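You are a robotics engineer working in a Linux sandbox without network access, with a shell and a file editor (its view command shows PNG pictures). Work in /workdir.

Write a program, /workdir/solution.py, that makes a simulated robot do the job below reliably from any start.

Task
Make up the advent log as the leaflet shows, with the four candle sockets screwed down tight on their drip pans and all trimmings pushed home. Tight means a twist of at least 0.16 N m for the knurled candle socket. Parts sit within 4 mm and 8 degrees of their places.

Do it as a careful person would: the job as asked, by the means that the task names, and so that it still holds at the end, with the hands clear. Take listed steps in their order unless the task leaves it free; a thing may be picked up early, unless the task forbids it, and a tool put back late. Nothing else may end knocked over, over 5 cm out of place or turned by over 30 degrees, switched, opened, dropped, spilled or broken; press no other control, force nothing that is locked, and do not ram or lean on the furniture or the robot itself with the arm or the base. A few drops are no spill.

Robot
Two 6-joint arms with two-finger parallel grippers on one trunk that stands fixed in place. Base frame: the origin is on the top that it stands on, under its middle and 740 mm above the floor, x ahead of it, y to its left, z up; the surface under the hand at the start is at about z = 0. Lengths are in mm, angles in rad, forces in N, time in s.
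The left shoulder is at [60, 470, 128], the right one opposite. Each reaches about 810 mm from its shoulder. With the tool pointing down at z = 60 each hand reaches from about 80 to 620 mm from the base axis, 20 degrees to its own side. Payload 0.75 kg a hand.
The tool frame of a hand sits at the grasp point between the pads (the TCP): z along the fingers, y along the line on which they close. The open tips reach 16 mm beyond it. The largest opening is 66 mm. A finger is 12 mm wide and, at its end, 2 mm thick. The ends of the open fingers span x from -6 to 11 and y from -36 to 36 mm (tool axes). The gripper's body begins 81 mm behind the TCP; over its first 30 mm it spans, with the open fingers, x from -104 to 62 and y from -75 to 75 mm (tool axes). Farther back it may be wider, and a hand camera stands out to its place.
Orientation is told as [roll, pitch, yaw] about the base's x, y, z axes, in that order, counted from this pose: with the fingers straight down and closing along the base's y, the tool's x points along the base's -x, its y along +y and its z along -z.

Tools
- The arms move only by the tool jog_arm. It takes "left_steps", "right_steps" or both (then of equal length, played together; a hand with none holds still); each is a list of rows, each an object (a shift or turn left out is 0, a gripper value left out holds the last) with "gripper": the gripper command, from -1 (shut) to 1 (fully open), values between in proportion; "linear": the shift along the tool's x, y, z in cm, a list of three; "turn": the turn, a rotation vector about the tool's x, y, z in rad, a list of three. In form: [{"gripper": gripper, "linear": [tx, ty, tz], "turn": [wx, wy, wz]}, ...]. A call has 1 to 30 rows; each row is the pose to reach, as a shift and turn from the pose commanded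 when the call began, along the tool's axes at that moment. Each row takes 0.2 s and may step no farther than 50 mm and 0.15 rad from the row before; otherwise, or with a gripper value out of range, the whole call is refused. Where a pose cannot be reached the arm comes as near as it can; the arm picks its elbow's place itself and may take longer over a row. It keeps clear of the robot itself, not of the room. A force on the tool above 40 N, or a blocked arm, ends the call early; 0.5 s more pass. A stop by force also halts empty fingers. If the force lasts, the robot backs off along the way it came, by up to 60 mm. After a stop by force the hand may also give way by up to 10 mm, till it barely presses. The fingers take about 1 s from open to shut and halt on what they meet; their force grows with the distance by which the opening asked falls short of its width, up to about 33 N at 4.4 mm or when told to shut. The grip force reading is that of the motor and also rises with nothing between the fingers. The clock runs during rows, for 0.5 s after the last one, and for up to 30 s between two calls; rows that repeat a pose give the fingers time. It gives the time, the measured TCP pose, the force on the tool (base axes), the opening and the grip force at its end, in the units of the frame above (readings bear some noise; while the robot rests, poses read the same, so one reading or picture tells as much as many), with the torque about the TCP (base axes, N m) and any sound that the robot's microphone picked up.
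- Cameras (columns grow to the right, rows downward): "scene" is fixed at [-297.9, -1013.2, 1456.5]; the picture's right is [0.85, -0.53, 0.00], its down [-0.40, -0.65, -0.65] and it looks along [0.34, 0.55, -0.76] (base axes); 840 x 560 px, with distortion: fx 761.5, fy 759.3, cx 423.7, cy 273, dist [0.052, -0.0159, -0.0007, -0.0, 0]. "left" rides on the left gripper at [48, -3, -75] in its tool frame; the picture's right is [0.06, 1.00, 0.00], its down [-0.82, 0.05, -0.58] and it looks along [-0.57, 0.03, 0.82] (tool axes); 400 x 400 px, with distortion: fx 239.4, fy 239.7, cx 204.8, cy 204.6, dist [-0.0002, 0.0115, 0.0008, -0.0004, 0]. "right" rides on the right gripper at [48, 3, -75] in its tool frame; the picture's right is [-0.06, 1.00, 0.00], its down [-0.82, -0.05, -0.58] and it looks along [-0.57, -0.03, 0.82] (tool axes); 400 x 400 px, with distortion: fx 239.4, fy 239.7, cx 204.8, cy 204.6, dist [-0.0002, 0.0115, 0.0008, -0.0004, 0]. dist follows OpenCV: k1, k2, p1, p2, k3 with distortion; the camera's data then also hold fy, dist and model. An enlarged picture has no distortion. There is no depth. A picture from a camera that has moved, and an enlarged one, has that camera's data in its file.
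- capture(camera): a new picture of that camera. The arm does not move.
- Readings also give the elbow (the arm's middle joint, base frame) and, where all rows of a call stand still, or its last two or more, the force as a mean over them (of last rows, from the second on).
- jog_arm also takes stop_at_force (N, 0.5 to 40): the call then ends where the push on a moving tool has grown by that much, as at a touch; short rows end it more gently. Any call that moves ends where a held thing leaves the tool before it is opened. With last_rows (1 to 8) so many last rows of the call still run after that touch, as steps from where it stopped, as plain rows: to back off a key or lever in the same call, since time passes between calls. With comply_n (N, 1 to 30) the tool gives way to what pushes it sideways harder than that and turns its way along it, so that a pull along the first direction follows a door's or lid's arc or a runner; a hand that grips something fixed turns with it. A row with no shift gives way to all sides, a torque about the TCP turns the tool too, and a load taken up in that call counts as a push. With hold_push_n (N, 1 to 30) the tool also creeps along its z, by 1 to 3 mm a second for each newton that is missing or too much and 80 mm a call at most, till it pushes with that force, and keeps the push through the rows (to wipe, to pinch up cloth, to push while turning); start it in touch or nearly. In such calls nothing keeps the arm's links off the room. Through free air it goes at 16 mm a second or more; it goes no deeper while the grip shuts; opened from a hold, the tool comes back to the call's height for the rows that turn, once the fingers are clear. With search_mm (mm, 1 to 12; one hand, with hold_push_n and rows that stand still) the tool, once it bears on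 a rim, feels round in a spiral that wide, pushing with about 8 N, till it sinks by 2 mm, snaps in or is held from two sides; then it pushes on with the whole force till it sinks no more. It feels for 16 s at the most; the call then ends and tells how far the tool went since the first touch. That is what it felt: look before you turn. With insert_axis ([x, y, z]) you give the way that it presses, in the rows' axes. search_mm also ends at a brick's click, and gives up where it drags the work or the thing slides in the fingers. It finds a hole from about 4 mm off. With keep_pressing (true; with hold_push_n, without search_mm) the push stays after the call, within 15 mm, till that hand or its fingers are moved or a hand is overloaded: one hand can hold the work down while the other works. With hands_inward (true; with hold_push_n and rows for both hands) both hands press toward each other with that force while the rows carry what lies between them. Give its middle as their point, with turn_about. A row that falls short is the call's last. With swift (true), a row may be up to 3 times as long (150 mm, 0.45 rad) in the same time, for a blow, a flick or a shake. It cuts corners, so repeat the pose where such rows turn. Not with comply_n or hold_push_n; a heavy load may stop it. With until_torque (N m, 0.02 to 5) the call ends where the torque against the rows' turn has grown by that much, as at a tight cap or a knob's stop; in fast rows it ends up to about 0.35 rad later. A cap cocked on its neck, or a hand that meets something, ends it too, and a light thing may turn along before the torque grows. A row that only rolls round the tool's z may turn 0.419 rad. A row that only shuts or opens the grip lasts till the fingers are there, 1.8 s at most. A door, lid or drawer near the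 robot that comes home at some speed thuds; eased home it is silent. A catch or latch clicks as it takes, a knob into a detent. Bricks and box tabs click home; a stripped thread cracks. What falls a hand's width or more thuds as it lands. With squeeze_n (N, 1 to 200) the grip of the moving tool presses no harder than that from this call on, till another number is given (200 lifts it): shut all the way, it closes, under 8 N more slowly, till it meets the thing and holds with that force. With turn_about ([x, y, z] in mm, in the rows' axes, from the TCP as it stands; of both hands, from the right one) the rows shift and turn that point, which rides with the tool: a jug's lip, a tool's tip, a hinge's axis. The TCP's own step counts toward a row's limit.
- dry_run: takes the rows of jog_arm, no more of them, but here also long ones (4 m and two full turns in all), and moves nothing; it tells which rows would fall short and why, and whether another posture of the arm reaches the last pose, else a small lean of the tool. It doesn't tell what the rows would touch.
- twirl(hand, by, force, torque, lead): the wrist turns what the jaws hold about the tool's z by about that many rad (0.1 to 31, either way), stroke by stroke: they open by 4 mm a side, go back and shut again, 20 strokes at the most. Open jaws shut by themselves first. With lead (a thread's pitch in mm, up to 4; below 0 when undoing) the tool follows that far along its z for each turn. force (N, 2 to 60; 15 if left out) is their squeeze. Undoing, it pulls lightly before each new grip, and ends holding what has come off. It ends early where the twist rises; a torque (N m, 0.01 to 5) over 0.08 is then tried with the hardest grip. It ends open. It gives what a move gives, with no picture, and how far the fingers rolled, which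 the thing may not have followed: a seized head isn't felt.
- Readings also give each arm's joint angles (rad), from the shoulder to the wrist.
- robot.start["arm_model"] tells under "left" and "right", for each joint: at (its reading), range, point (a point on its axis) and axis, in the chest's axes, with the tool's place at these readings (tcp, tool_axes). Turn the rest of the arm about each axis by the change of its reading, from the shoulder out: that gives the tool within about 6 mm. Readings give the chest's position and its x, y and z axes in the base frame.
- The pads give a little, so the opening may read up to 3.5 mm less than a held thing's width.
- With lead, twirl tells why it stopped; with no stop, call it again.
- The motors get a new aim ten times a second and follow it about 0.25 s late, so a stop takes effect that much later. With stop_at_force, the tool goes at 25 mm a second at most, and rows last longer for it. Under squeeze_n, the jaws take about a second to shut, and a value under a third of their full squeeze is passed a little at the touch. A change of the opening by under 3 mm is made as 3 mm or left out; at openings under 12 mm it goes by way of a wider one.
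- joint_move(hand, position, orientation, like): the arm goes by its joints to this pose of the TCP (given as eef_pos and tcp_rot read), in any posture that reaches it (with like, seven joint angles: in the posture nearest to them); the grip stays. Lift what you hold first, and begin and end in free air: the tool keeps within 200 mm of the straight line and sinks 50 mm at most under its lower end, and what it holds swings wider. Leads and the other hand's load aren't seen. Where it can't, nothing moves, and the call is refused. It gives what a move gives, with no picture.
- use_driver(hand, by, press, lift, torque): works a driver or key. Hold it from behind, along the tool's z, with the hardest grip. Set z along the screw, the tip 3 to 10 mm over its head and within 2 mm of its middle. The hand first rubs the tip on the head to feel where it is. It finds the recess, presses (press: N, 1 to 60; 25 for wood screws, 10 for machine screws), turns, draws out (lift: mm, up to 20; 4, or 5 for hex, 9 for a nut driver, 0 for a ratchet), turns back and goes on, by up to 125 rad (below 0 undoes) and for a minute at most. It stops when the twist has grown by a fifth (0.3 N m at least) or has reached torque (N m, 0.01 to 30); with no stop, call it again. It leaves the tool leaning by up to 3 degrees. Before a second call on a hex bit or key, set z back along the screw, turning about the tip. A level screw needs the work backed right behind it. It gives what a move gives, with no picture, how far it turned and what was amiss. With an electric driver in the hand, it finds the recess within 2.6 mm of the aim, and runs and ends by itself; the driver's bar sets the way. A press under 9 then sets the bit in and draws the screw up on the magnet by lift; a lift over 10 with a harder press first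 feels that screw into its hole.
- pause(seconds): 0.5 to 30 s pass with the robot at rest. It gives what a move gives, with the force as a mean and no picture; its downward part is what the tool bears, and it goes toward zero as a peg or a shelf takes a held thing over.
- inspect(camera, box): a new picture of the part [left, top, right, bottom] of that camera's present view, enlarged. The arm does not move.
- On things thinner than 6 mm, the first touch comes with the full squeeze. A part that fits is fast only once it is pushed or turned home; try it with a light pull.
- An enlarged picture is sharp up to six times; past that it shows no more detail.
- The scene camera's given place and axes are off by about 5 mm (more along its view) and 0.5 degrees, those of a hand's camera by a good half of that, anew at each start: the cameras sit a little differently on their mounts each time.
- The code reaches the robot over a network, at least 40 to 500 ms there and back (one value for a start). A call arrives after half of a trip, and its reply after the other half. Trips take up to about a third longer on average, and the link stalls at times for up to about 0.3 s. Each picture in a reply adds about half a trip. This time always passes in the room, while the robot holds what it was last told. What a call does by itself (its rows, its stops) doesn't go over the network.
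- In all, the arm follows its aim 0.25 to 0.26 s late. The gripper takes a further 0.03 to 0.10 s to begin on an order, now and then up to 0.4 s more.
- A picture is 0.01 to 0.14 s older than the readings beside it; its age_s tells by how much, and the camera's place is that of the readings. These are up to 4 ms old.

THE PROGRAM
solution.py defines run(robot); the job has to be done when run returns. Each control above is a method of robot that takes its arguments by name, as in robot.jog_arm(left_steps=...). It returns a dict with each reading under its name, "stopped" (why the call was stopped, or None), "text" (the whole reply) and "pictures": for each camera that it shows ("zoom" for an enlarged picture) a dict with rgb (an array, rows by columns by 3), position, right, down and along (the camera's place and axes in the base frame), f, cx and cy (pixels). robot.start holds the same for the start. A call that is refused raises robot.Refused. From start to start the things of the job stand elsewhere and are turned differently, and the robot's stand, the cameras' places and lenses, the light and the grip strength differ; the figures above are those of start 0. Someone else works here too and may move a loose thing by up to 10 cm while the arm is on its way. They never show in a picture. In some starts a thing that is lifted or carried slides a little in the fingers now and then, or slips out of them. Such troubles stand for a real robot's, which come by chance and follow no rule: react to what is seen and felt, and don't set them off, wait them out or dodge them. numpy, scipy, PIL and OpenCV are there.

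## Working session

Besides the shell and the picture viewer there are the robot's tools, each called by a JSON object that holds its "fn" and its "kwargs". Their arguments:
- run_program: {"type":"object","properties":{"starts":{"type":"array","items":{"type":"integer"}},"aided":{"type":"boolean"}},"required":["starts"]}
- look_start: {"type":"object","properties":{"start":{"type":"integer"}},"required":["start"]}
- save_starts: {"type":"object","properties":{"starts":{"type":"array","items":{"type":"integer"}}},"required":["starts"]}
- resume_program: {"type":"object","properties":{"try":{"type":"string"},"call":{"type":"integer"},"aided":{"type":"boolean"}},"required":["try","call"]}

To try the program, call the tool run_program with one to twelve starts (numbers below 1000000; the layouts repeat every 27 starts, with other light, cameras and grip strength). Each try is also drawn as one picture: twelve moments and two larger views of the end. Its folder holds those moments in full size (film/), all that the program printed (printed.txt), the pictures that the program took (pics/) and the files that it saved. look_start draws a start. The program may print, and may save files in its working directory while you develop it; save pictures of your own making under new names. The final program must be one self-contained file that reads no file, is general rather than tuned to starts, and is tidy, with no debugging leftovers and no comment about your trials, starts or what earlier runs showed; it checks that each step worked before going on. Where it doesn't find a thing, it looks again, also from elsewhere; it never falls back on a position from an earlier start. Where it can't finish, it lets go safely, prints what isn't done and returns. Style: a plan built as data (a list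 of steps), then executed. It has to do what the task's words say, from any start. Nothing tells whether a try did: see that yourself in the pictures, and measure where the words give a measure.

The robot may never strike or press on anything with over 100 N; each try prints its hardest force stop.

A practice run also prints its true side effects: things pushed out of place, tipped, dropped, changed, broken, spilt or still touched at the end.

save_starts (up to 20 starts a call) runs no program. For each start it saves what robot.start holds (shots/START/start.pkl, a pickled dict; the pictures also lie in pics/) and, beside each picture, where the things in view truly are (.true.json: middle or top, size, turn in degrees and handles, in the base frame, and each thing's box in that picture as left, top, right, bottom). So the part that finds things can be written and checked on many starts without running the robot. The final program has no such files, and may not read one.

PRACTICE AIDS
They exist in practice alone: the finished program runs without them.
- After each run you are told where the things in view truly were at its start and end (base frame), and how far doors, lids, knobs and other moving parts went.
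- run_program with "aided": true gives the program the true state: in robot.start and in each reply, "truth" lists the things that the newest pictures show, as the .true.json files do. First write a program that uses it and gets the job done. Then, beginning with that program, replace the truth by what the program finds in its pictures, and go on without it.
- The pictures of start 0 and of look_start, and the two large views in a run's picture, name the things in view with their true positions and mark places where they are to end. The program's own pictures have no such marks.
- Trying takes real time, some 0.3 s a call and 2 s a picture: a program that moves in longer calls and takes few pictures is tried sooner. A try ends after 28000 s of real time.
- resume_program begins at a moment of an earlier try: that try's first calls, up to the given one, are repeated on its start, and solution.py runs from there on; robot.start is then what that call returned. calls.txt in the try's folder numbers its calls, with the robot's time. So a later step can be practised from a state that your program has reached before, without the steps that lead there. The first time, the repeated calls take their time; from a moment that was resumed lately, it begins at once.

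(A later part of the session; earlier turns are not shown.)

```bash
cd /workdir && cat src/a_geometry.py src/b_solids.py src/c_arm.py
```

```text
import functools
import itertools
import math
from dataclasses import dataclass, field

import cv2
import numpy as np
from scipy import ndimage
from scipy.optimize import least_squares
from scipy.sparse.csgraph import dijkstra
from scipy.spatial import ConvexHull
from scipy.spatial.transform import Rotation

# ---------------------------------------------------------------- geometry

X, Y, Z = np.eye(3)
DOWN = np.diag([-1.0, 1.0, -1.0])
rad = np.radians


class Trouble(Exception):
    """A step did not work out."""


def norm(v):
    return np.linalg.norm(v, axis=-1)


def unit(v):
    v = np.asarray(v, float)
    return v / np.maximum(norm(v), 1e-12)[..., None]


def turn(vector):
    """Rotation matrix of a rotation vector, or of each one in a stack."""
    vector = np.array(vector, float)
    if vector.ndim == 1:
        return cv2.Rodrigues(vector)[0]
    return Rotation.from_rotvec(vector).as_matrix()


def turn_vector(matrix):
    return Rotation.from_matrix(matrix).as_rotvec()


def turn_onto(a, b):
    """The least rotation that takes direction a to direction b."""
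    axis = np.cross(a, b)
    if norm(axis) < 1e-9:
        axis = np.cross(a, [0.3, 0.5, 0.8])
    return turn(unit(axis) * angle_between(a, b))


def angle_between(a, b):
    return np.arccos(np.clip(np.sum(unit(a) * unit(b), -1), -1, 1))


def frame(rotation=np.eye(3), position=(0, 0, 0)):
    """A 4 x 4 pose, or a stack of them."""
    rotation, position = np.asarray(rotation, float), np.asarray(position, float)
    pose = np.zeros(np.broadcast_shapes(rotation.shape[:-2], position.shape[:-1]) + (4, 4))
    pose[..., :3, :3], pose[..., :3, 3], pose[..., 3, 3] = rotation, position, 1
    return pose


def inverse(pose):
    back = np.swapaxes(pose[..., :3, :3], -1, -2)
    return frame(back, -(back @ pose[..., :3, 3:])[..., 0])


def apply(pose, points):
    """Points given in a pose's axes, in the outer frame."""
    points = np.asarray(points, float)
    if points.ndim == 1:
        return pose[..., :3, :3] @ points + pose[..., :3, 3]
    return points @ np.swapaxes(pose[..., :3, :3], -1, -2) + pose[..., None, :3, 3]


def shifted(pose, shift):
    return frame(pose[..., :3, :3], pose[..., :3, 3] + shift)


def nudged(pose, change):
    """The pose shifted by change[:3] and turned about its origin by change[3:]."""
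    return frame(turn(change[3:6]) @ pose[:3, :3], pose[:3, 3] + change[:3])


def flat(x, y, yaw, z=0.0):
    return frame(turn(Z * yaw), (x, y, z))


def between(a, b, fractions):
    """Poses on the straight way from a to b."""
    t = np.asarray(fractions, float)[:, None]
    spin = turn_vector(b[:3, :3] @ a[:3, :3].T)
    return frame(turn(t * spin) @ a[:3, :3], a[:3, 3] + t * (b[:3, 3] - a[:3, 3]))


# -------------------------------------------------------------- kinematics

SIDES = {"left": 1, "right": -1}
JOINT_AXES = (2, 1, 1, 2, 1, 2)
LINKS = np.array([[0, 0, 0], [0, 0, 0], [59.55, 0, 300], [0, 0, 200], [0, 0, 100], [0, 0, 104.8]])
TOOL_LENGTH = 95.0
LINK_MASSES = (0.8, 0.32, 0.41, 0.12, 0.55)


class Chain:
    """One arm's joints: waist, shoulder, elbow, forearm roll, wrist pitch, wrist roll."""

    def __init__(self, name, start):
        model = start["arm_model"][name]
        self.shoulder = np.round(np.add(start["chest position"], model["point"][1]))
        self.footing = np.eye(3)
        self.signs = np.where(np.equal(JOINT_AXES, 2), -SIDES[name], 1)
        limits = np.delete(np.array(model["range"]), 2, 0) * self.signs[:, None]
        self.low, self.high = limits.min(1), limits.max(1)

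    def from_reading(self, angles):
        return np.delete(np.asarray(angles, float), 2) * self.signs

    def to_reading(self, q):
        return np.insert(q * self.signs, 2, 0.0)

    def forward(self, q):
        """The tool pose, and each joint's place and axis."""
        q = np.asarray(q, float)
        rotation = np.broadcast_to(self.footing, q.shape[:-1] + (3, 3))
        place, places, axes = self.shoulder, [], []
        for j, k in enumerate(JOINT_AXES):
            place = place + rotation @ LINKS[j]
            places.append(place)
            axes.append(rotation[..., k])
            a, b = (k + 1) % 3, (k + 2) % 3
            cos, sin = np.cos(q[..., j, None]), np.sin(q[..., j, None])
            old, rotation = rotation, rotation.copy()
            rotation[..., a] = cos * old[..., a] + sin * old[..., b]
            rotation[..., b] = cos * old[..., b] - sin * old[..., a]
        tool = frame(rotation, place + rotation[..., 2] * TOOL_LENGTH)
        return tool, np.stack(places, -2), np.stack(axes, -2)

    def tool(self, q):
        return self.forward(q)[0]

    def solve(self, tool, like=None):
        """Joint angles for tool poses, with the wrist as in `like`; NaN beyond reach."""
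        rotation = self.footing.T @ tool[..., :3, :3]
        wrist = (tool[..., :3, 3] - self.shoulder) @ self.footing - rotation[..., 2] * (LINKS[5, 2] + TOOL_LENGTH)
        upper, fore = norm(LINKS[2]), LINKS[3, 2] + LINKS[4, 2]
        crook = math.atan2(LINKS[2, 0], LINKS[2, 2])
        cos = (norm(wrist) ** 2 - upper ** 2 - fore ** 2) / (2 * upper * fore)
        bend = np.arccos(np.where(np.abs(cos) < 1, cos, np.nan))
        waist = np.arctan2(wrist[..., 1], wrist[..., 0])
        lean = (np.arctan2(norm(wrist[..., :2]), wrist[..., 2])
                - np.arctan2(fore * np.sin(bend), upper + fore * np.cos(bend)))
        cw, sw, cp, sp = np.cos(waist), np.sin(waist), np.cos(lean + bend), np.sin(lean + bend)
        forearm = np.stack([np.stack([cw * cp, sw * cp, -sp], -1), np.stack([-sw, cw, 0 * cw], -1),
                            np.stack([cw * sp, sw * sp, cp], -1)], -2)
        m = forearm @ rotation
        roll = np.arctan2(m[..., 1, 2], m[..., 0, 2])
        flip = np.where(np.cos(roll - (0 if like is None else like[..., 3])) < 0, -1, 1)
        return np.stack([waist, lean - crook, bend + crook,
                         np.arctan2(flip * m[..., 1, 2], flip * m[..., 0, 2]),
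                         flip * np.arccos(np.clip(m[..., 2, 2], -1, 1)),
                         np.arctan2(flip * m[..., 2, 1], -flip * m[..., 2, 0])], -1)

    def load(self, q):
        """The torque that gravity puts on each joint (N m)."""
        _, places, axes = self.forward(q)
        centres = (places[..., 1:, :] + places[..., [2, 3, 4, 5, 5], :]) / 2
        torque = np.zeros(np.shape(q))
        for link, mass in enumerate(LINK_MASSES):
            lever = centres[..., link, None, :] - places[..., :link + 2, :]
            axis = axes[..., :link + 2, :]
            moment = axis[..., 1] * lever[..., 0] - axis[..., 0] * lever[..., 1]
            torque[..., :link + 2] += moment * mass * 9.81e-3
        return torque

    def within_limits(self, q, spare):
        return np.all((q > self.low + spare) & (q < self.high - spare), -1)


# ------------------------------------------------------------------ solids

class Solid:
    """A convex body: its corners, and the planes that bound it."""

    def __init__(self, corners, planes=None):
        self.corners = np.asarray(corners, float)
        self.planes = np.unique(ConvexHull(self.corners).equations.round(4), axis=0) if planes is None else planes
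        self.low, self.high = self.corners.min(0), self.corners.max(0)

    def at(self, pose):
        return Solid(apply(pose, self.corners), self.planes @ inverse(pose))

    def distance(self, points):
        return (points @ self.planes[:, :3].T + self.planes[:, 3]).max(-1)

    def hides(self, points, eyes, margin=0.0):
        """Which lines from the points to the eyes pass through the body."""
        start = points @ self.planes[:, :3].T + self.planes[:, 3] - margin
        rate = (eyes - points) @ self.planes[:, :3].T
        with np.errstate(divide="ignore", invalid="ignore"):
            crossing = -start / rate
        enter = np.where(rate < 0, crossing, 0).max(-1)
        return np.maximum(enter, 0) < np.minimum(np.where(rate >= 0, crossing, 1).min(-1), 1)


def block(low, high):
    return Solid(list(itertools.product(*zip(low, high))))


def rings(profile, count):
    """Points of a body of revolution, from (height, radius) pairs."""
    angles = np.linspace(0, 2 * np.pi, count, endpoint=False)
    return np.concatenate([np.stack([r * np.cos(angles), r * np.sin(angles), np.full(count, float(z))], 1)
                           for z, r in profile])


def fill(low, high, radius):
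    """Balls (x, y, z, radius) that fill a box."""
    axes = [np.linspace(a + radius, b - radius, max(2, math.ceil((b - a) / radius / 1.6))) if b - a > 2.01 * radius
            else [(a + b) / 2] for a, b in zip(low, high)]
    return np.array([[*centre, 1.1 * radius] for centre in itertools.product(*axes)])


FINGER_SECTIONS = np.array([[16, -3, 9, 0, 2.5], [-40, -28, 26, 4, 23], [-53, -33, 28, 5, 25], [-78, -25, 20, 5, 25]])
BODY_BOXES = (((-32, -75, -100), (14, 75, -76), 12), ((-40, -22, -225), (22, 22, -98), 22),
              ((-115, -32, -135), (-50, 32, -90), 16), ((14, -10, -95), (62, 10, -73), 10))


def finger_balls():
    balls, z = [], 16.0
    while z > -70:
        left, right, inner, outer = (np.interp(-z, -FINGER_SECTIONS[:, 0], column) for column in FINGER_SECTIONS.T[1:])
        radius = max((outer - inner) / 2, 1.6)
        balls.append(fill((left, inner, z - 2 * radius), (right, inner + 2 * radius, z), radius))
        z -= 1.5 * radius
    return np.concatenate(balls)


FINGER_BALLS = finger_balls()
BODY_BALLS = np.concatenate([fill(*box) for box in BODY_BOXES])
FINGERS = [Solid([(x, side * y, z) for z, *sizes in FINGER_SECTIONS for x in sizes[:2] for y in sizes[2:]])
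           for side in (1, -1)]
BODY = [block(low, high) for low, high, _ in BODY_BOXES]
FOREARM = Solid(rings([(-40, 36), (340, 36)], 8))
FINGER_SIDES = np.repeat([1, -1, 0], [len(FINGER_BALLS), len(FINGER_BALLS), len(BODY_BALLS)])


def hand_balls(gap):
    finger = FINGER_BALLS + (0, gap / 2, 0, 0)
    return np.concatenate([finger, finger * (1, -1, 1, 1), BODY_BALLS])


def finger_solids(tool, gap):
    return [finger.at(tool @ frame(position=Y * side * gap / 2)) for finger, side in zip(FINGERS, (1, -1))]


def clearance(points, radii, solids, limit=30.0):
    """The least gap between each set of balls and the solids, up to a limit."""
    gaps = np.full(points.shape[:-2], limit).reshape(-1)
    radii = np.broadcast_to(radii, points.shape[:-1]).ravel()
    count, points = points.shape[-2], points.reshape(-1, 3)
    bottoms = points[:, 2] - radii - limit
    for solid in solids:
        near = np.flatnonzero(bottoms < solid.high[2])
        for k in (1, 0):
            middle, half = (solid.high[k] + solid.low[k]) / 2, (solid.high[k] - solid.low[k]) / 2
            near = near[np.abs(points[near, k] - middle) < half + radii[near] + limit]
        if len(near):
            np.minimum.at(gaps, near // count, solid.distance(points[near]) - radii[near])
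    return gaps


def hidden(points, eyes, solids, margin=0.0):
    points, eyes = np.broadcast_arrays(points, eyes)
    low, high = np.minimum(points, eyes).min(0), np.maximum(points, eyes).max(0)
    result = np.zeros(len(points), bool)
    for solid in solids:
        if np.all(solid.low - margin < high) and np.all(solid.high + margin > low):
            result |= solid.hides(points, eyes, margin)
    return result


def camera_pose(eye, target, top, raised=0.0):
    """A camera at `eye` that shows `target` so many rad above the picture's middle."""
    along = unit(np.subtract(target, eye))
    down = -unit(top - along * np.sum(along * top, -1)[..., None])
    return frame(np.stack([np.cross(down, along), down, along], -1) @ turn(X * -raised), eye)

# --------------------------------------------------------------------- arms

OPEN = 66.0
USUAL_ANGLES = np.array([0, 0.2, 1.4, 0, 1.4, 0])
STIFFNESS = np.array([140.0, 220, 300, 70, 40, 10])


class Arm:
    """A soft arm. Poses are true ones: joint errors and friction are taken out here.

    `q` holds the joint readings and `aim` the angles last commanded.
    """

    def __init__(self, robot, name):
        self.robot, self.name, self.side = robot, name, SIDES[name]
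        self.told, self.chain = Chain(name, robot.start), Chain(name, robot.start)
        self.zero, self.flex, self.gain = np.zeros((3, 6))
        self.partner = self.held = self.grip = None
        self.width = 0.0
        self.read(robot.start)
        self.aim = self.q.copy()
        self.learnt = np.zeros((2, 6))
        picture = robot.start["pictures"][name]
        self.lens = picture["f"], picture["cx"], picture["cy"], picture["rgb"].shape[0]
        self.told_mount = frame(turn(Z * -0.06 * self.side) @ turn(Y * -0.6126) @ turn(Z * np.pi / 2),
                                (47.7, -2.8 * self.side, -75.0))
        self.mount = self.told_mount.copy()
        self.grey = np.array([0.1, 0.1])

    def read(self, reply):
        joints = self.chain.from_reading(reply[self.name + "_joint angles"])
        facing = Rotation.from_euler("xyz", reply[self.name + "_tcp_rot"]).as_matrix() @ DOWN
        self.q = self.agreed(joints, frame(facing, reply[self.name + "_eef_pos"]), 0.5)
        self.gap = reply[self.name + "_finger_gap"]
        self.force = np.array(reply[self.name + "_wrist_force"])
        self.torque = np.array(reply[self.name + "_ft_torque"])
        self.reply = reply
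        if self.held:
            self.held.pose = self.pose @ self.grip

    def call(self, control, **arguments):
        try:
            reply = getattr(self.robot, control)(**arguments)
        except self.robot.Refused as why:
            raise Trouble(f"the {self.name} arm refused {control}: {why}") from None
        self.read(reply)
        if self.partner:
            self.partner.read(reply)

    def agreed(self, q, tool, weight):
        """Joint readings, bettered by a reading of the tool's pose."""
        change = self.told.solve(tool, q) - q
        return q + weight * change if np.all(np.abs(change) < rad(1.0)) else q

    def true_angles(self, q=None):
        q = self.q if q is None else q
        return q + self.error(q)

    def read_angles(self, true):
        return true - self.error(true - self.zero)

    def error(self, q):
        return self.zero + self.gain * (q - USUAL_ANGLES) + self.flex * self.told.load(q)

    @property
    def pose(self):
        return self.chain.tool(self.true_angles())

    @property
    def camera(self):
        return self.pose @ self.mount

    def lead(self, q, heading):
        """How far the aim must lie from q for joints that slide that way (-1 to 1)."""
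        load = self.chain.load(q)[..., 1, None]
        shoulder = np.eye(6)[1]
        rising = rad([0.19, 0.35, 0.10, 0.20, 0.20, 0.22] - 0.09 * load * shoulder) + self.learnt[0]
        falling = rad([-0.19, -0.70, -0.86, -0.15, -0.35, -0.22] - 0.285 * load * shoulder) + self.learnt[1]
        return (rising + falling) / 2 + heading * (rising - falling) / 2

    def learn(self, heading):
        """Take each joint's friction from where a free move has just left it."""
        surprise = np.clip(self.aim - self.q - self.lead(self.q, heading), -rad(0.3), rad(0.3))
        self.learnt += 0.45 * surprise * np.array([heading > 0, heading < 0])
        self.learnt = np.clip(self.learnt, -rad(0.6), rad(0.6))

    def swing(self, true, splits=2):
        """Go by the joints to these true angles, through free air; if that is refused, by shorter ways."""
        goal = self.read_angles(true)
        aim = goal + self.lead(goal, np.clip((goal - self.q) / rad(0.5), -1, 1))
        tool = self.told.tool(aim)
        try:
            self.call("joint_move", hand=self.name, position=tool[:3, 3].tolist(),
                      orientation=Rotation.from_matrix(tool[:3, :3] @ DOWN).as_euler("xyz").tolist(),
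                      like=self.chain.to_reading(aim).tolist())
        except Trouble:
            if self.aim[4] * aim[4] > 0 and min(abs(self.aim[4]), abs(aim[4])) > 0.2:
                self.command(list(np.linspace(self.aim, aim, 3 + int(14 * np.abs(aim - self.aim).max()))[1:]))
            elif splits:
                self.swing((self.true_angles() + true) / 2, splits - 1)
                self.swing(true, splits - 1)
            else:
                raise
        self.aim = aim
        self.check()

    def check(self):
        if self.reply["stopped"]:
            self.resync()
            raise Trouble(f"the {self.name} arm was {self.reply['stopped']}")

    def resync(self):
        """Reckon the aim anew after a call that has changed it by itself."""
        self.aim = self.q + self.lead(self.q, 0)

    def command(self, aims, **options):
        """Run through these commanded joint angles, one a row, or more rows where the step is long."""
        while aims:
            tools = [self.told.tool(self.aim)]
            while aims and len(tools) <= 30:
                step = inverse(tools[-1]) @ self.told.tool(aims[0])
                share = 1 / max(1.0, norm(step[:3, 3]) / 35, norm(turn_vector(step[:3, :3])) / 0.12)
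                self.aim = aims.pop(0) if share == 1 else self.aim + share * (aims[0] - self.aim)
                tools.append(self.told.tool(self.aim))
            self.jog([{"linear": (step[:3, 3] / 10).tolist(), "turn": turn_vector(step[:3, :3]).tolist()}
                      for step in inverse(tools[0]) @ np.array(tools[1:])], **options)
            self.check()

    def jog(self, rows, **options):
        self.call("jog_arm", **{self.name + "_steps": rows}, **options)

    def glide(self, *targets, step=12.0, free=True, **options):
        """Go straight from pose to pose in rows of `step` mm, with the friction made up for."""
        poses = [self.pose]
        for target in targets:
            length = norm(target[:3, 3] - poses[-1][:3, 3])
            swivel = norm(turn_vector(target[:3, :3] @ poses[-1][:3, :3].T))
            count = max(1, math.ceil(length / step), math.ceil(swivel / 0.07))
            poses += list(between(poses[-1], target, np.arange(1, count + 1) / count))
        path = self.read_angles(self.chain.solve(np.array(poses), self.true_angles()))
        if not self.chain.within_limits(path[1:], 0.0).all() or np.abs(np.diff(path, axis=0)).max() > 0.5:
            raise Trouble(f"the {self.name} arm cannot reach there")
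        aims, aim, at, heading = [], self.aim, path[0], np.zeros(6)
        for goal in path[1:]:
            moving = np.abs(goal - at) > rad(0.06)
            heading = np.where(moving, np.sign(goal - at), heading)
            aim = np.where(moving, goal + self.lead(goal, heading), aim)
            at = np.where(moving, goal, at)
            aims.append(aim)
        self.command(aims + aims[-1:], **options)
        if free:
            self.learn(heading)

    def relax(self):
        """Aim where the joints are in balance, so that they neither creep nor press."""
        self.command([self.q + self.lead(self.q, 0)])

    def press(self, pose, point, force):
        """Aim at a pose, and lean on it with a force straight down through a point."""
        true = self.chain.solve(pose, self.true_angles())
        _, places, axes = self.chain.forward(true)
        q = self.read_angles(true)
        aim = q + self.lead(q, 0) - np.cross(axes, point - places)[:, 2] * force / 1000 / STIFFNESS
        self.command([(self.aim + aim) / 2] + [aim] * 3)

    def fingers(self, gap, squeeze=None):
        """Set the opening (mm); gives the opening that is reached."""
        options = {} if squeeze is None else {"squeeze_n": squeeze}
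        self.jog([{"gripper": float(np.clip(2 * gap / OPEN - 1, -1, 1))}], **options)
        return self.gap

    def look(self, point=None, radius=0.0):
        """A picture of the whole view, or enlarged about a ball of this radius."""
        f, cx, cy, size = self.lens
        box = [0, 0, size, size]
        if point is not None:
            x, y, depth = apply(inverse(self.camera), point)
            half = int(np.clip(f * radius / max(depth, 1) * (1 + (x * x + y * y) / depth ** 2) ** 0.5, 45, size / 2))
            u, v = (int(np.clip(c + f * t / max(depth, 1), half, size - half)) for c, t in ((cx, x), (cy, y)))
            box = [u - half, v - half, u + half, v + half]
        picture = self.robot.inspect(camera=self.name, box=box)["pictures"]["zoom"]
        return View(picture, self)


def given_camera(picture):
    u, _, vt = np.linalg.svd(np.stack([picture["right"], picture["down"], picture["along"]], 1))
    return frame(u @ vt, picture["position"])


class View:
    """A picture from a hand camera, with the joint readings at which it was taken."""

    def __init__(self, picture, arm):
        self.rgb = np.asarray(picture["rgb"])
        self.f, self.centre = picture["f"], np.array([picture["cx"], picture["cy"]]) - 0.5
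        self.arm, self.gap, self.maps = arm, arm.gap, None
        self.q = arm.agreed(arm.q, given_camera(picture) @ inverse(arm.told_mount), 1.0)
        self.place()

    def place(self):
        self.tool = self.arm.chain.tool(self.arm.true_angles(self.q))
        self.pose = self.tool @ self.arm.mount

    def project(self, points):
        local = (np.asarray(points, float) - self.pose[:3, 3]) @ self.pose[:3, :3]
        return self.centre + self.f * local[..., :2] / np.maximum(local[..., 2:], 1.0)

    def rays(self, pixels):
        plane = (np.asarray(pixels, float) - self.centre) / self.f
        return unit(np.concatenate([plane, np.ones_like(plane[..., :1])], -1)) @ self.pose[:3, :3].T

    def on_level(self, pixels, height):
        rays, eye = self.rays(pixels), self.pose[:3, 3]
        return eye + rays * (height - eye[2]) / np.minimum(rays[..., 2:], -1e-3)
```

```bash
cd /workdir && cat src/d_calib.py src/e1_parts.py src/e2_fit.py
```

```text
# -------------------------------------------------------------- calibration

LOG_HOLES = np.array([[-50, -178, 0], [-50, -100, 0], [-50, 0, 0], [-50, 100, 0], [-50, 178, 0],
                      [50, -100, 0], [50, 0, 0], [50, 100, 0]], float)
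LOG_HEIGHT = 36.2
LOG_LEAN = frame(turn(rad([-0.1, -0.3, 0])))


def disc(size):
    size = int(size) | 1
    return cv2.getStructuringElement(cv2.MORPH_ELLIPSE, (size, size))


def dark_dots(view, distance):
    """Pixel centres of drilled holes: small dark spots with bare wood all round."""
    width = 6.5 * view.f / distance
    rgb = cv2.GaussianBlur(view.rgb.astype("f"), (0, 0), 0.6)
    darkness = 1 - rgb[..., 0] / np.maximum(cv2.morphologyEx(rgb[..., 0], cv2.MORPH_CLOSE, disc(2 * width + 5)), 1)
    labels, _ = ndimage.label(darkness > 0.33)
    dots = []
    for label, (rows, columns) in enumerate(ndimage.find_objects(labels), 1):
        top, bottom, left, right = rows.start - 4, rows.stop + 4, columns.start - 4, columns.stop + 4
        if min(top, left) < 0 or max(bottom, right) > len(rgb):
            continue
        window = np.s_[top:bottom, left:right]
        spot = (labels[window] == label).astype("u1")
        ring = rgb[window][cv2.dilate(spot, disc(9)) > cv2.dilate(spot, disc(5))]
        wood = (ring[:, 0] > 1.3 * ring[:, 2]) & (ring[:, 0] > 0.75 * np.median(ring[:, 0])) & (ring[:, 0] > 90)
        if spot.sum() < 3 or wood.mean() < 0.93 or darkness[window].max() < 0.42:
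            continue
        weight = np.clip(darkness[window] - 0.08, 0, 0.45) * cv2.dilate(spot, disc(3))
        dots.append(np.add(ndimage.center_of_mass(weight)[::-1], (left, top)))
    return np.array(dots).reshape(-1, 2)


def match_pattern(points, pattern, near, reach, tolerance, swivel=0.35):
    """The flat pose, not far from `near`, that lays the most of a pattern on the points."""
    best, best_score = None, 0
    expected = apply(near, pattern)[:, :2]
    for (i, j), (k, m) in itertools.product(itertools.combinations(range(len(pattern)), 2),
                                            itertools.permutations(range(len(points)), 2)):
        a, b = expected[j] - expected[i], points[m, :2] - points[k, :2]
        yaw = math.atan2(a[0] * b[1] - a[1] * b[0], a @ b)
        if abs(yaw) > swivel or abs(norm(a) - norm(b)) > tolerance:
            continue
        pose = frame(turn(Z * yaw) @ near[:3, :3], near[:3, 3])
        pose[:2, 3] += (points[k, :2] + points[m, :2]) / 2 - apply(pose, (pattern[i] + pattern[j]) / 2)[:2]
        shift = norm(pose[:3, 3] - near[:3, 3])
        misses = norm(apply(pose, pattern)[:, None, :2] - points[:, :2]).min(1)
        score = np.clip(1.5 - misses / tolerance, 0, 1).sum() - 0.3 * shift / reach
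        if shift < reach and score > best_score:
            best, best_score = pose, score
    return best, best_score


class Calibration:
    """Finds the joints' zero errors, the cameras' mounts and the log's pose from pictures of its holes."""

    def __init__(self, arms):
        self.arms = list(arms)
        self.log = flat(375, 30, 0, LOG_HEIGHT)
        self.sightings = []
        self.values = np.zeros(3 + 22 * len(self.arms))

    def add(self, view):
        """Note the log's holes in a picture; gives how many were found."""
        dots = dark_dots(view, norm(view.pose[:3, 3] - self.log[:3, 3]))
        known = sum(seen.arm is view.arm for seen, _, _ in self.sightings)
        points = view.on_level(dots, self.log[2, 3])
        reach, tolerance, least = (120, 12, 6) if known == 0 else (60, 9, 5) if known < 4 else (15, 4, 2)
        pose, _ = match_pattern(points, LOG_HOLES, self.log, reach, tolerance)
        if pose is None:
            return 0
        misses = norm(apply(pose, LOG_HOLES)[:, None] - points)
        found = misses.min(1) < 1.5 * tolerance
        if found.sum() < least:
            return 0
        self.sightings.append((view, LOG_HOLES[found], dots[misses.argmin(1)[found]]))
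        self.solve()
        return found.sum()

    def use(self, values):
        self.log = flat(378 + 40 * values[0], 30 + 60 * values[1], 0.1 * values[2], LOG_HEIGHT) @ LOG_LEAN
        for arm, own in zip(self.arms, values[3:].reshape(-1, 22)):
            arm.zero = rad([0.8, 0.4, 0.4, 3, 2, 3]) * own[:6]
            arm.mount = nudged(arm.told_mount, np.r_[2.5 * own[6:9], rad(0.3) * own[9:12]])
            arm.flex = rad(own[12:15] * [0.02, 0.04, 0.1] + [0.036, -0.03, 0]) @ np.eye(6)[[1, 2, 4]]
            arm.gain = rad(own[15:17] * 0.08 - [0.16, 0.05]) @ np.eye(6)[[1, 2]]
            arm.chain.shoulder = arm.told.shoulder + own[17:20] * [2, 2.5, 1]
            arm.chain.footing = turn(np.r_[rad(0.15) * own[20:22], 0])

    def misses(self, values):
        """How far each hole lies from where it is expected (mrad)."""
        self.use(values)
        misses = []
        for arm in self.arms:
            own = [sighting for sighting in self.sightings if sighting[0].arm is arm]
            if own:
                cameras = arm.chain.tool(arm.true_angles(np.array([view.q for view, _, _ in own]))) @ arm.mount
                for to_camera, (view, holes, dots) in zip(inverse(cameras) @ self.log, own):
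                    local = apply(to_camera, holes)
                    misses.append(1000 * (local[:, :2] / local[:, 2:] - (dots - view.centre) / view.f))
        return np.concatenate(misses)

    def solve(self):
        def residuals(values):
            misses = self.misses(values) / 1.3
            return np.r_[(misses / (1 + (norm(misses)[:, None] / 3) ** 2) ** 0.25).ravel(), values]

        self.values = least_squares(residuals, self.values, method="lm", xtol=1e-4, ftol=1e-4).x
        self.use(self.values)


# -------------------------------------------------------------------- parts

BRASS, RED, GREEN, SCALES, WOOD, PLANK, PAPER = range(7)


class Kind:
    """A sort of thing, as convex pieces stacked along its z from the foot: (material, profile or corners).

    `middle` is the height and `size` the radius of its coloured body, `rests` the tilts at which it
    may lie (degrees), `grips` the (height, width) at which it may be held, the best first.
    """

    def __init__(self, name, pieces, middle=0.0, size=0.0, rests=(), grips=(), seen=None, bore=None):
        self.name, self.middle, self.size, self.rests, self.grips = name, Z * middle, size, rests, grips
        self.materials = [material for material, _ in pieces]
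        self.colour = self.materials[-1]
        fine, coarse = ([rings(shape, count) if len(shape[0]) == 2 else np.array(shape, float) for shape in shapes]
                        for shapes, count in (([seen] if seen else [s for _, s in pieces], 40),
                                              ([s for _, s in pieces], 12)))
        self.pieces, self.solids = fine, [Solid(corners) for corners in coarse]
        self.bore = bore and rings([bore], 24)
        self.corners = np.concatenate(coarse)
        self.height = self.corners[:, 2].max()
        self.balls = np.c_[self.corners, np.zeros(len(self.corners))]


def star_point(k, centre=68.0, long=24.0, short=10.3, half=5.0):
    angles = 2 * np.pi * (k + np.array([-0.5, 0, 0.5, 0])) / 5
    return [(r * np.sin(a), y, centre + r * np.cos(a)) for a, r in zip(angles, (short, long, short, 0))
            for y in (-half, half)]


def slab(name, length, width, thickness):
    corners = list(itertools.product((-length / 2, length / 2), (-width / 2, width / 2), (thickness, 0)))
    return Kind(name, [(PLANK, corners)], thickness, seen=corners[::2])


STEM = [(WOOD, [(0, 1.7), (3, 3), (18, 3)]), (WOOD, [(18, 7.4), (27, 7.4)])]
STEM_GRIPS = [(22.0, 14.8), (10.0, 6.0)]
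BALL = [(43 - 14.8 * np.cos(a), 14.8 * np.sin(a)) for a in np.linspace(0.2, 3.0, 11)]
PAN = Kind("drip pan", [(BRASS, [(0, 8), (4, 27), (11, 27)])], 6, 27, (0, 30), [(7.5, 54.0)],
           seen=[(10.5, 26.9)], bore=(1.2, 3.3))
SOCKET = Kind("socket", [(BRASS, [(0, 8.1), (10.5, 8.1)]), (BRASS, [(10.5, 8.3), (14.3, 13), (23, 13.7), (35, 13.1)])],
              21, 14, (90, 0, 180), [(23.0, 27.4), (4.0, 16.2)])
CANDLE = Kind("candle", [(RED, [(0, 10.5), (85.5, 10.5), (96, 1.5)])], 55, 11, (0, 90), [(50.0, 21.0)])
TREE = Kind("tree", STEM + [(GREEN, [(37.5, 15.5), (40, 16), (95, 1.7)])], 54, 13, (0, 104, 40),
            [(41.0, 32.0)] + STEM_GRIPS)
STAR = Kind("star", STEM + [(WOOD, [(27, 3), (58, 3)])] + [(BRASS, star_point(k)) for k in range(5)], 68, 14,
            (0, 92, 40), [(70.0, 10.0), (38.0, 6.0)] + STEM_GRIPS)
CONE = Kind("pine cone", STEM + [(SCALES, [(27.5, 12), (33.5, 16.8), (43, 17.6), (57, 13.7), (67, 5.3)])], 46, 17,
            (0, 90, 40, 118), [(42.0, 35.0)] + STEM_GRIPS)
BAUBLE = Kind("bauble", STEM + [(RED, BALL)], 43, 14, (0, 73, 40), [(43.0, 29.6)] + STEM_GRIPS)
FLOWER = Kind("poinsettia", STEM + [(RED, [(35, 6), (41, 23.6), (48, 13)])], 42, 22, (0, 58, 150),
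              [(41.0, 50.0)] + STEM_GRIPS)
LEFT_BOARD, RIGHT_BOARD = slab("left board", 275, 192, 18), slab("right board", 275, 168, 18)
LEAFLET = Kind("leaflet", [(PAPER, [(x, y, z) for x, z in ((0, 0), (122, 260), (200, 0)) for y in (-210, 210)])],
               seen=[(x, y, z) for x, z in ((0, 0), (122, 260)) for y in (-210, 210)])


@dataclass(eq=False)
class Part:
    kind: Kind
    pose: np.ndarray
    score: float = 0.0
    quality: float = 0.0
    bias: float = 0.0
    home: object = None

    @property
    def middle(self):
        return apply(self.pose, self.kind.middle)

    @property
    def foot(self):
        return self.pose[:3, 3]

    @property
    def axis(self):
        return self.pose[:3, 2]

    @property
    def tilt(self):
        return angle_between(self.axis, Z)

    @property
    def solids(self):
        return [solid.at(self.pose) for solid in self.kind.solids]


# ------------------------------------------------------------------- seeing

def ramp(values, low, high):
    return np.clip((values - low) / (high - low), 0, 1)


def blur(image, sigma):
    return cv2.GaussianBlur(image, (0, 0), max(sigma, 0.3))


def grey_of(views):
    """The colour cast of a camera, from the grey table top in its pictures."""
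    logs = np.log(np.concatenate([view.rgb[:140:4, ::4].reshape(-1, 3) for view in views]) + 4.0)
    ratios = -np.diff(logs[(logs.min(1) > 4.2) & (logs.max(1) < 5.4)], axis=1)
    ratios = ratios[(ratios[:, 1] < np.percentile(ratios[:, 1], 15) + 0.12) & (ratios[:, 0] < 0.4)]
    return np.median(ratios, 0)


def tints(logs, view):
    """Red over green, and green over blue, without the camera's cast."""
    return np.moveaxis(-np.diff(logs, axis=2) - view.arm.grey, 2, 0).astype("f")


def roughness(grey, scale):
    """Texture that runs both ways, so that plain edges do not count."""
    down, across = np.gradient(blur(grey, 0.45 * scale) * max(scale, 1))
    xx, yy, xy = (blur(product, max(2.2 * scale, 1.6)) for product in (across ** 2, down ** 2, across * down))
    return np.sqrt(np.maximum((xx + yy) / 2 - np.hypot((xx - yy) / 2, xy), 0)) / np.clip(scale / 1.3, 0.55, 1)


def materials(view, distance):
    """For each pixel: its tones, and how much it looks like each material."""
    if view.maps is None:
        scale = float(view.f / distance)
        rgb = blur(view.rgb.astype("f"), max(0.6, 0.15 * scale))
        logs, soft = np.log(rgb + 6), np.log(blur(rgb, 0.8 * scale) + 6)
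        (warm, yellow), (soft_warm, soft_yellow) = tints(logs, view), tints(soft, view)
        gleam = cv2.morphologyEx(logs[..., 1], cv2.MORPH_TOPHAT, disc(3 * scale + 2))
        brass = np.maximum.reduce([ramp(yellow, 0.48, 0.72), ramp(rgb[..., 1], 236, 248),
                                   ramp(yellow - 1.5 * warm, 0.2, 0.35) * ramp(rgb[..., 0], 170, 220),
                                   ramp(gleam, 0.1, 0.25) * ramp(rgb[..., 1], 140, 180)])
        red = ramp(warm - yellow, 0.1, 0.28) * ramp(warm, 0.15, 0.3)
        green = ramp(-soft_warm, 0.03, 0.16)
        scales = (ramp(roughness(logs[..., 1], scale), 0.04, 0.085) * (1 - ramp(soft_yellow, 0.2, 0.36))
                  * (1 - blur(red, 0.8 * scale)) * (1 - green) * (1 - ramp(soft[..., 1], 4.9, 5.2)))
        scales = cv2.erode(blur(ramp(scales, 0.1, 0.7).astype("f"), 0.8 * scale), disc(14 * scale))
        scales = cv2.dilate(scales, disc(11.5 * scale))
        wood = ramp(yellow, 0.1, 0.2) * ramp(warm, 0.04, 0.11) * (1 - ramp(yellow, 0.7, 0.9)) * (1 - red)
        paper = (1 - ramp(yellow, 0.12, 0.25)) * ramp(logs[..., 1], 4.6, 5.0)
        tones = np.dstack([logs.mean(2), 2.5 * warm, 2.5 * yellow])
        view.maps = tones, [layer.astype("f") for layer in (brass, red, green, scales, wood, wood, paper)]
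    return view.maps


def outline(kind, pose, view, solids, spacing):
    """Points on the visible outline of a part: places, pixels, outward normals, materials."""
    eye = apply(inverse(pose), view.pose[:3, 3])
    step = spacing * view.f / norm(eye - kind.middle)
    hulls, found = [], []
    for piece in kind.pieces:
        places = apply(pose, piece)
        pixels = view.project(places)
        order = cv2.convexHull(pixels.astype("f"), returnPoints=False)[:, 0]
        order = np.r_[order, order[0]]
        edges = np.diff(pixels[order], axis=0)
        run = np.r_[0, np.cumsum(norm(edges))]
        count = int(np.clip(run[-1] / step, 3, 400))
        at = (np.arange(count) + 0.5) * run[-1] / count
        edge = np.searchsorted(run, at) - 1
        share = ((at - run[edge]) / (run[edge + 1] - run[edge]))[:, None]
        normals = unit(edges[:, ::-1] * (1, -1))
        hulls.append((normals, np.sum(normals * pixels[order[:-1]], 1)))
        found.append((places[order[edge]] * (1 - share) + places[order[edge + 1]] * share, normals[edge]))
    owner = np.repeat(np.arange(len(found)), [len(places) for places, _ in found])
    places, normals = (np.concatenate(column) for column in zip(*found))
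    pixels, material = view.project(places), np.array(kind.materials)[owner]
    seen = np.ones(len(places), bool)
    for j, (sides, offsets) in enumerate(hulls):
        inside = ((pixels + normals * 0.5 * step / spacing) @ sides.T < offsets).all(1) & (owner != j)
        low, high = kind.pieces[j][:, 2].min(), kind.pieces[j][:, 2].max()
        nearer = np.where(owner < j, eye[2] > low, eye[2] < high)
        seen &= ~(inside & (nearer | (material == kind.materials[j])))
    if kind.bore is not None and eye[2] > 0.5 * norm(eye[:2]):
        edge = apply(pose, kind.bore)
        inward = unit(view.project(edge.mean(0)) - view.project(edge))
        places, normals = np.r_[places, edge], np.r_[normals, inward]
        material, seen = np.r_[material, [kind.colour] * len(edge)], np.r_[seen, [True] * len(edge)]
        pixels = view.project(places)
    seen &= np.all((pixels > 2) & (pixels < len(view.rgb) - 3), 1)
    if seen.any():
        seen[seen] = ~hidden(places[seen], view.pose[:3, 3], solids, -0.5)
    return places[seen], pixels[seen], normals[seen], material[seen]


def edge_evidence(view, distance, pixels, normals, material, reach):
    """For each outline point: how far out along its normal the best edge lies (mm), and how good it is."""
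    tones, layers = materials(view, distance)
    scale, step = view.f / distance, reach / 8
    narrow, middling, wide = (int(np.clip(round(max(mm, px / scale) / step), least, 24))
                              for mm, px, least in ((0.7, 1.3, 2), (1.5, 2.5, 3), (3.0, 3.5, 4)))
    offsets = (np.arange(-8 - wide, 8 + wide) + 0.5) * step
    lines = (pixels[:, None] + normals[:, None] * offsets[:, None] * scale).astype("f")
    samples = np.zeros(lines.shape[:2] + (4,), "f")
    samples[..., 1:] = cv2.remap(tones, lines, None, cv2.INTER_LINEAR, borderMode=cv2.BORDER_REPLICATE)
    for m in np.unique(material):
        samples[material == m, :, 0] = cv2.remap(layers[m], lines[material == m], None, cv2.INTER_LINEAR)
    total = np.cumsum(np.concatenate([0 * samples[:, :1], samples], 1), 1)

    def mean(width):
        return (total[:, wide + width:wide + width + 17] - total[:, wide:wide + 17]) / width

    inner, outer = ramp(mean(-wide)[..., 0], 0.15, 0.7), mean(middling)[..., 0]
    contrast = norm((mean(narrow) - mean(-narrow))[..., 1:])
    contrast = np.where((material == SCALES)[:, None], 0.6, contrast / (contrast + 0.3))
    plain = np.isin(material, (WOOD, PAPER))[:, None]
    evidence = inner * np.where(plain, 0.2 * (1 - outer) + 0.8 * contrast, (1 - 0.7 * outer) * (0.4 + 0.7 * contrast))
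    evidence -= np.where(plain, 0.18, 0.25)
    best = (evidence[:, 1:-1] - 0.1 * (np.arange(-7, 8) / 8) ** 2).argmax(1) + 1
    before, peak, after = (evidence[np.arange(len(best)), best + k] for k in (-1, 0, 1))
    fine = np.clip(0.5 * (after - before) / np.maximum(2 * peak - before - after, 1e-3), -1, 1)
    return (best - 8 + fine) * step, peak


def in_the_way(view, point, solids):
    solids = list(solids) + finger_solids(view.tool, view.gap)
    return [solid for solid in solids if solid.hides(point[None], view.pose[:3, 3], 50.0)[0]]


def fit(part, scenes, reaches, freedom=(8, 8, 8, 0.4, 0.4, 0.4), spacing=2.0, play=0.7, axes=np.eye(3)):
    """Fit a part's outline to pictures; `scenes` pairs each with the solids that may hide the part.

    `freedom` is how far the part may shift along and turn about `axes`, `play` how far each picture may be off (mm).
    """
    kind, count = part.kind, 6 + 2 * len(scenes)
    centred = frame(position=kind.middle)
    pose, slips = part.pose @ centred, np.zeros((len(scenes), 2))
    anchor, both = pose, np.kron(np.eye(2), axes)
    stiffness = np.diag(1 / np.square(np.r_[freedom, np.repeat(play * np.ones(len(scenes)), 2)]))
    stiffness[:6, :6] = both @ stiffness[:6, :6] @ both.T
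    for reach in reaches:
        table = [np.zeros((0, count + 4))]
        for k, (view, solids) in enumerate(scenes):
            places, pixels, normals, material = outline(kind, pose @ inverse(centred), view, solids, spacing)
            if len(places) < 3:
                continue
            local = (places - view.pose[:3, 3]) @ view.pose[:3, :3]
            depth = local[:, 2].mean()
            miss, good = edge_evidence(view, depth, pixels + slips[k] * view.f / depth, normals, material, reach)
            push = np.c_[normals, -np.sum(normals * local[:, :2], 1) / local[:, 2]] @ view.pose[:3, :3].T
            ragged = (material == kind.colour) & (kind in (TREE, CONE, FLOWER))
            table.append(np.c_[push, np.cross(places - pose[:3, 3], push), np.kron(np.eye(len(scenes))[k], normals),
                               miss, good, np.where(ragged, 8.0, 1.0), 0.2 * (material == WOOD)])
        table = np.concatenate(table)
        rows, (miss, good, rough, doubt) = table[:, :count], table[:, count:].T
        drift = np.r_[pose[:3, 3] - anchor[:3, 3], turn_vector(pose[:3, :3] @ anchor[:3, :3].T), slips.ravel()]
        change = np.zeros(count)
        for tight in (1.0, 0.5, 0.25):
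            spread = (tight * reach) ** 2 + 0.1 * rough
            weight = np.maximum(good, 0) * spacing / (spread + (miss - rows @ change) ** 2) / 3
            change = np.linalg.solve((rows.T * weight) @ rows + stiffness, (rows.T * weight) @ miss - stiffness @ drift)
        pose, slips = nudged(pose, change), slips + change[6:].reshape(-1, 2)
    agreement = np.where(good > 0, good / (1 + (miss - rows @ change) ** 2 / rough), good).sum() - doubt.sum()
    return Part(kind, pose @ inverse(centred), agreement * spacing / len(scenes), agreement / (len(good) + 5))
```

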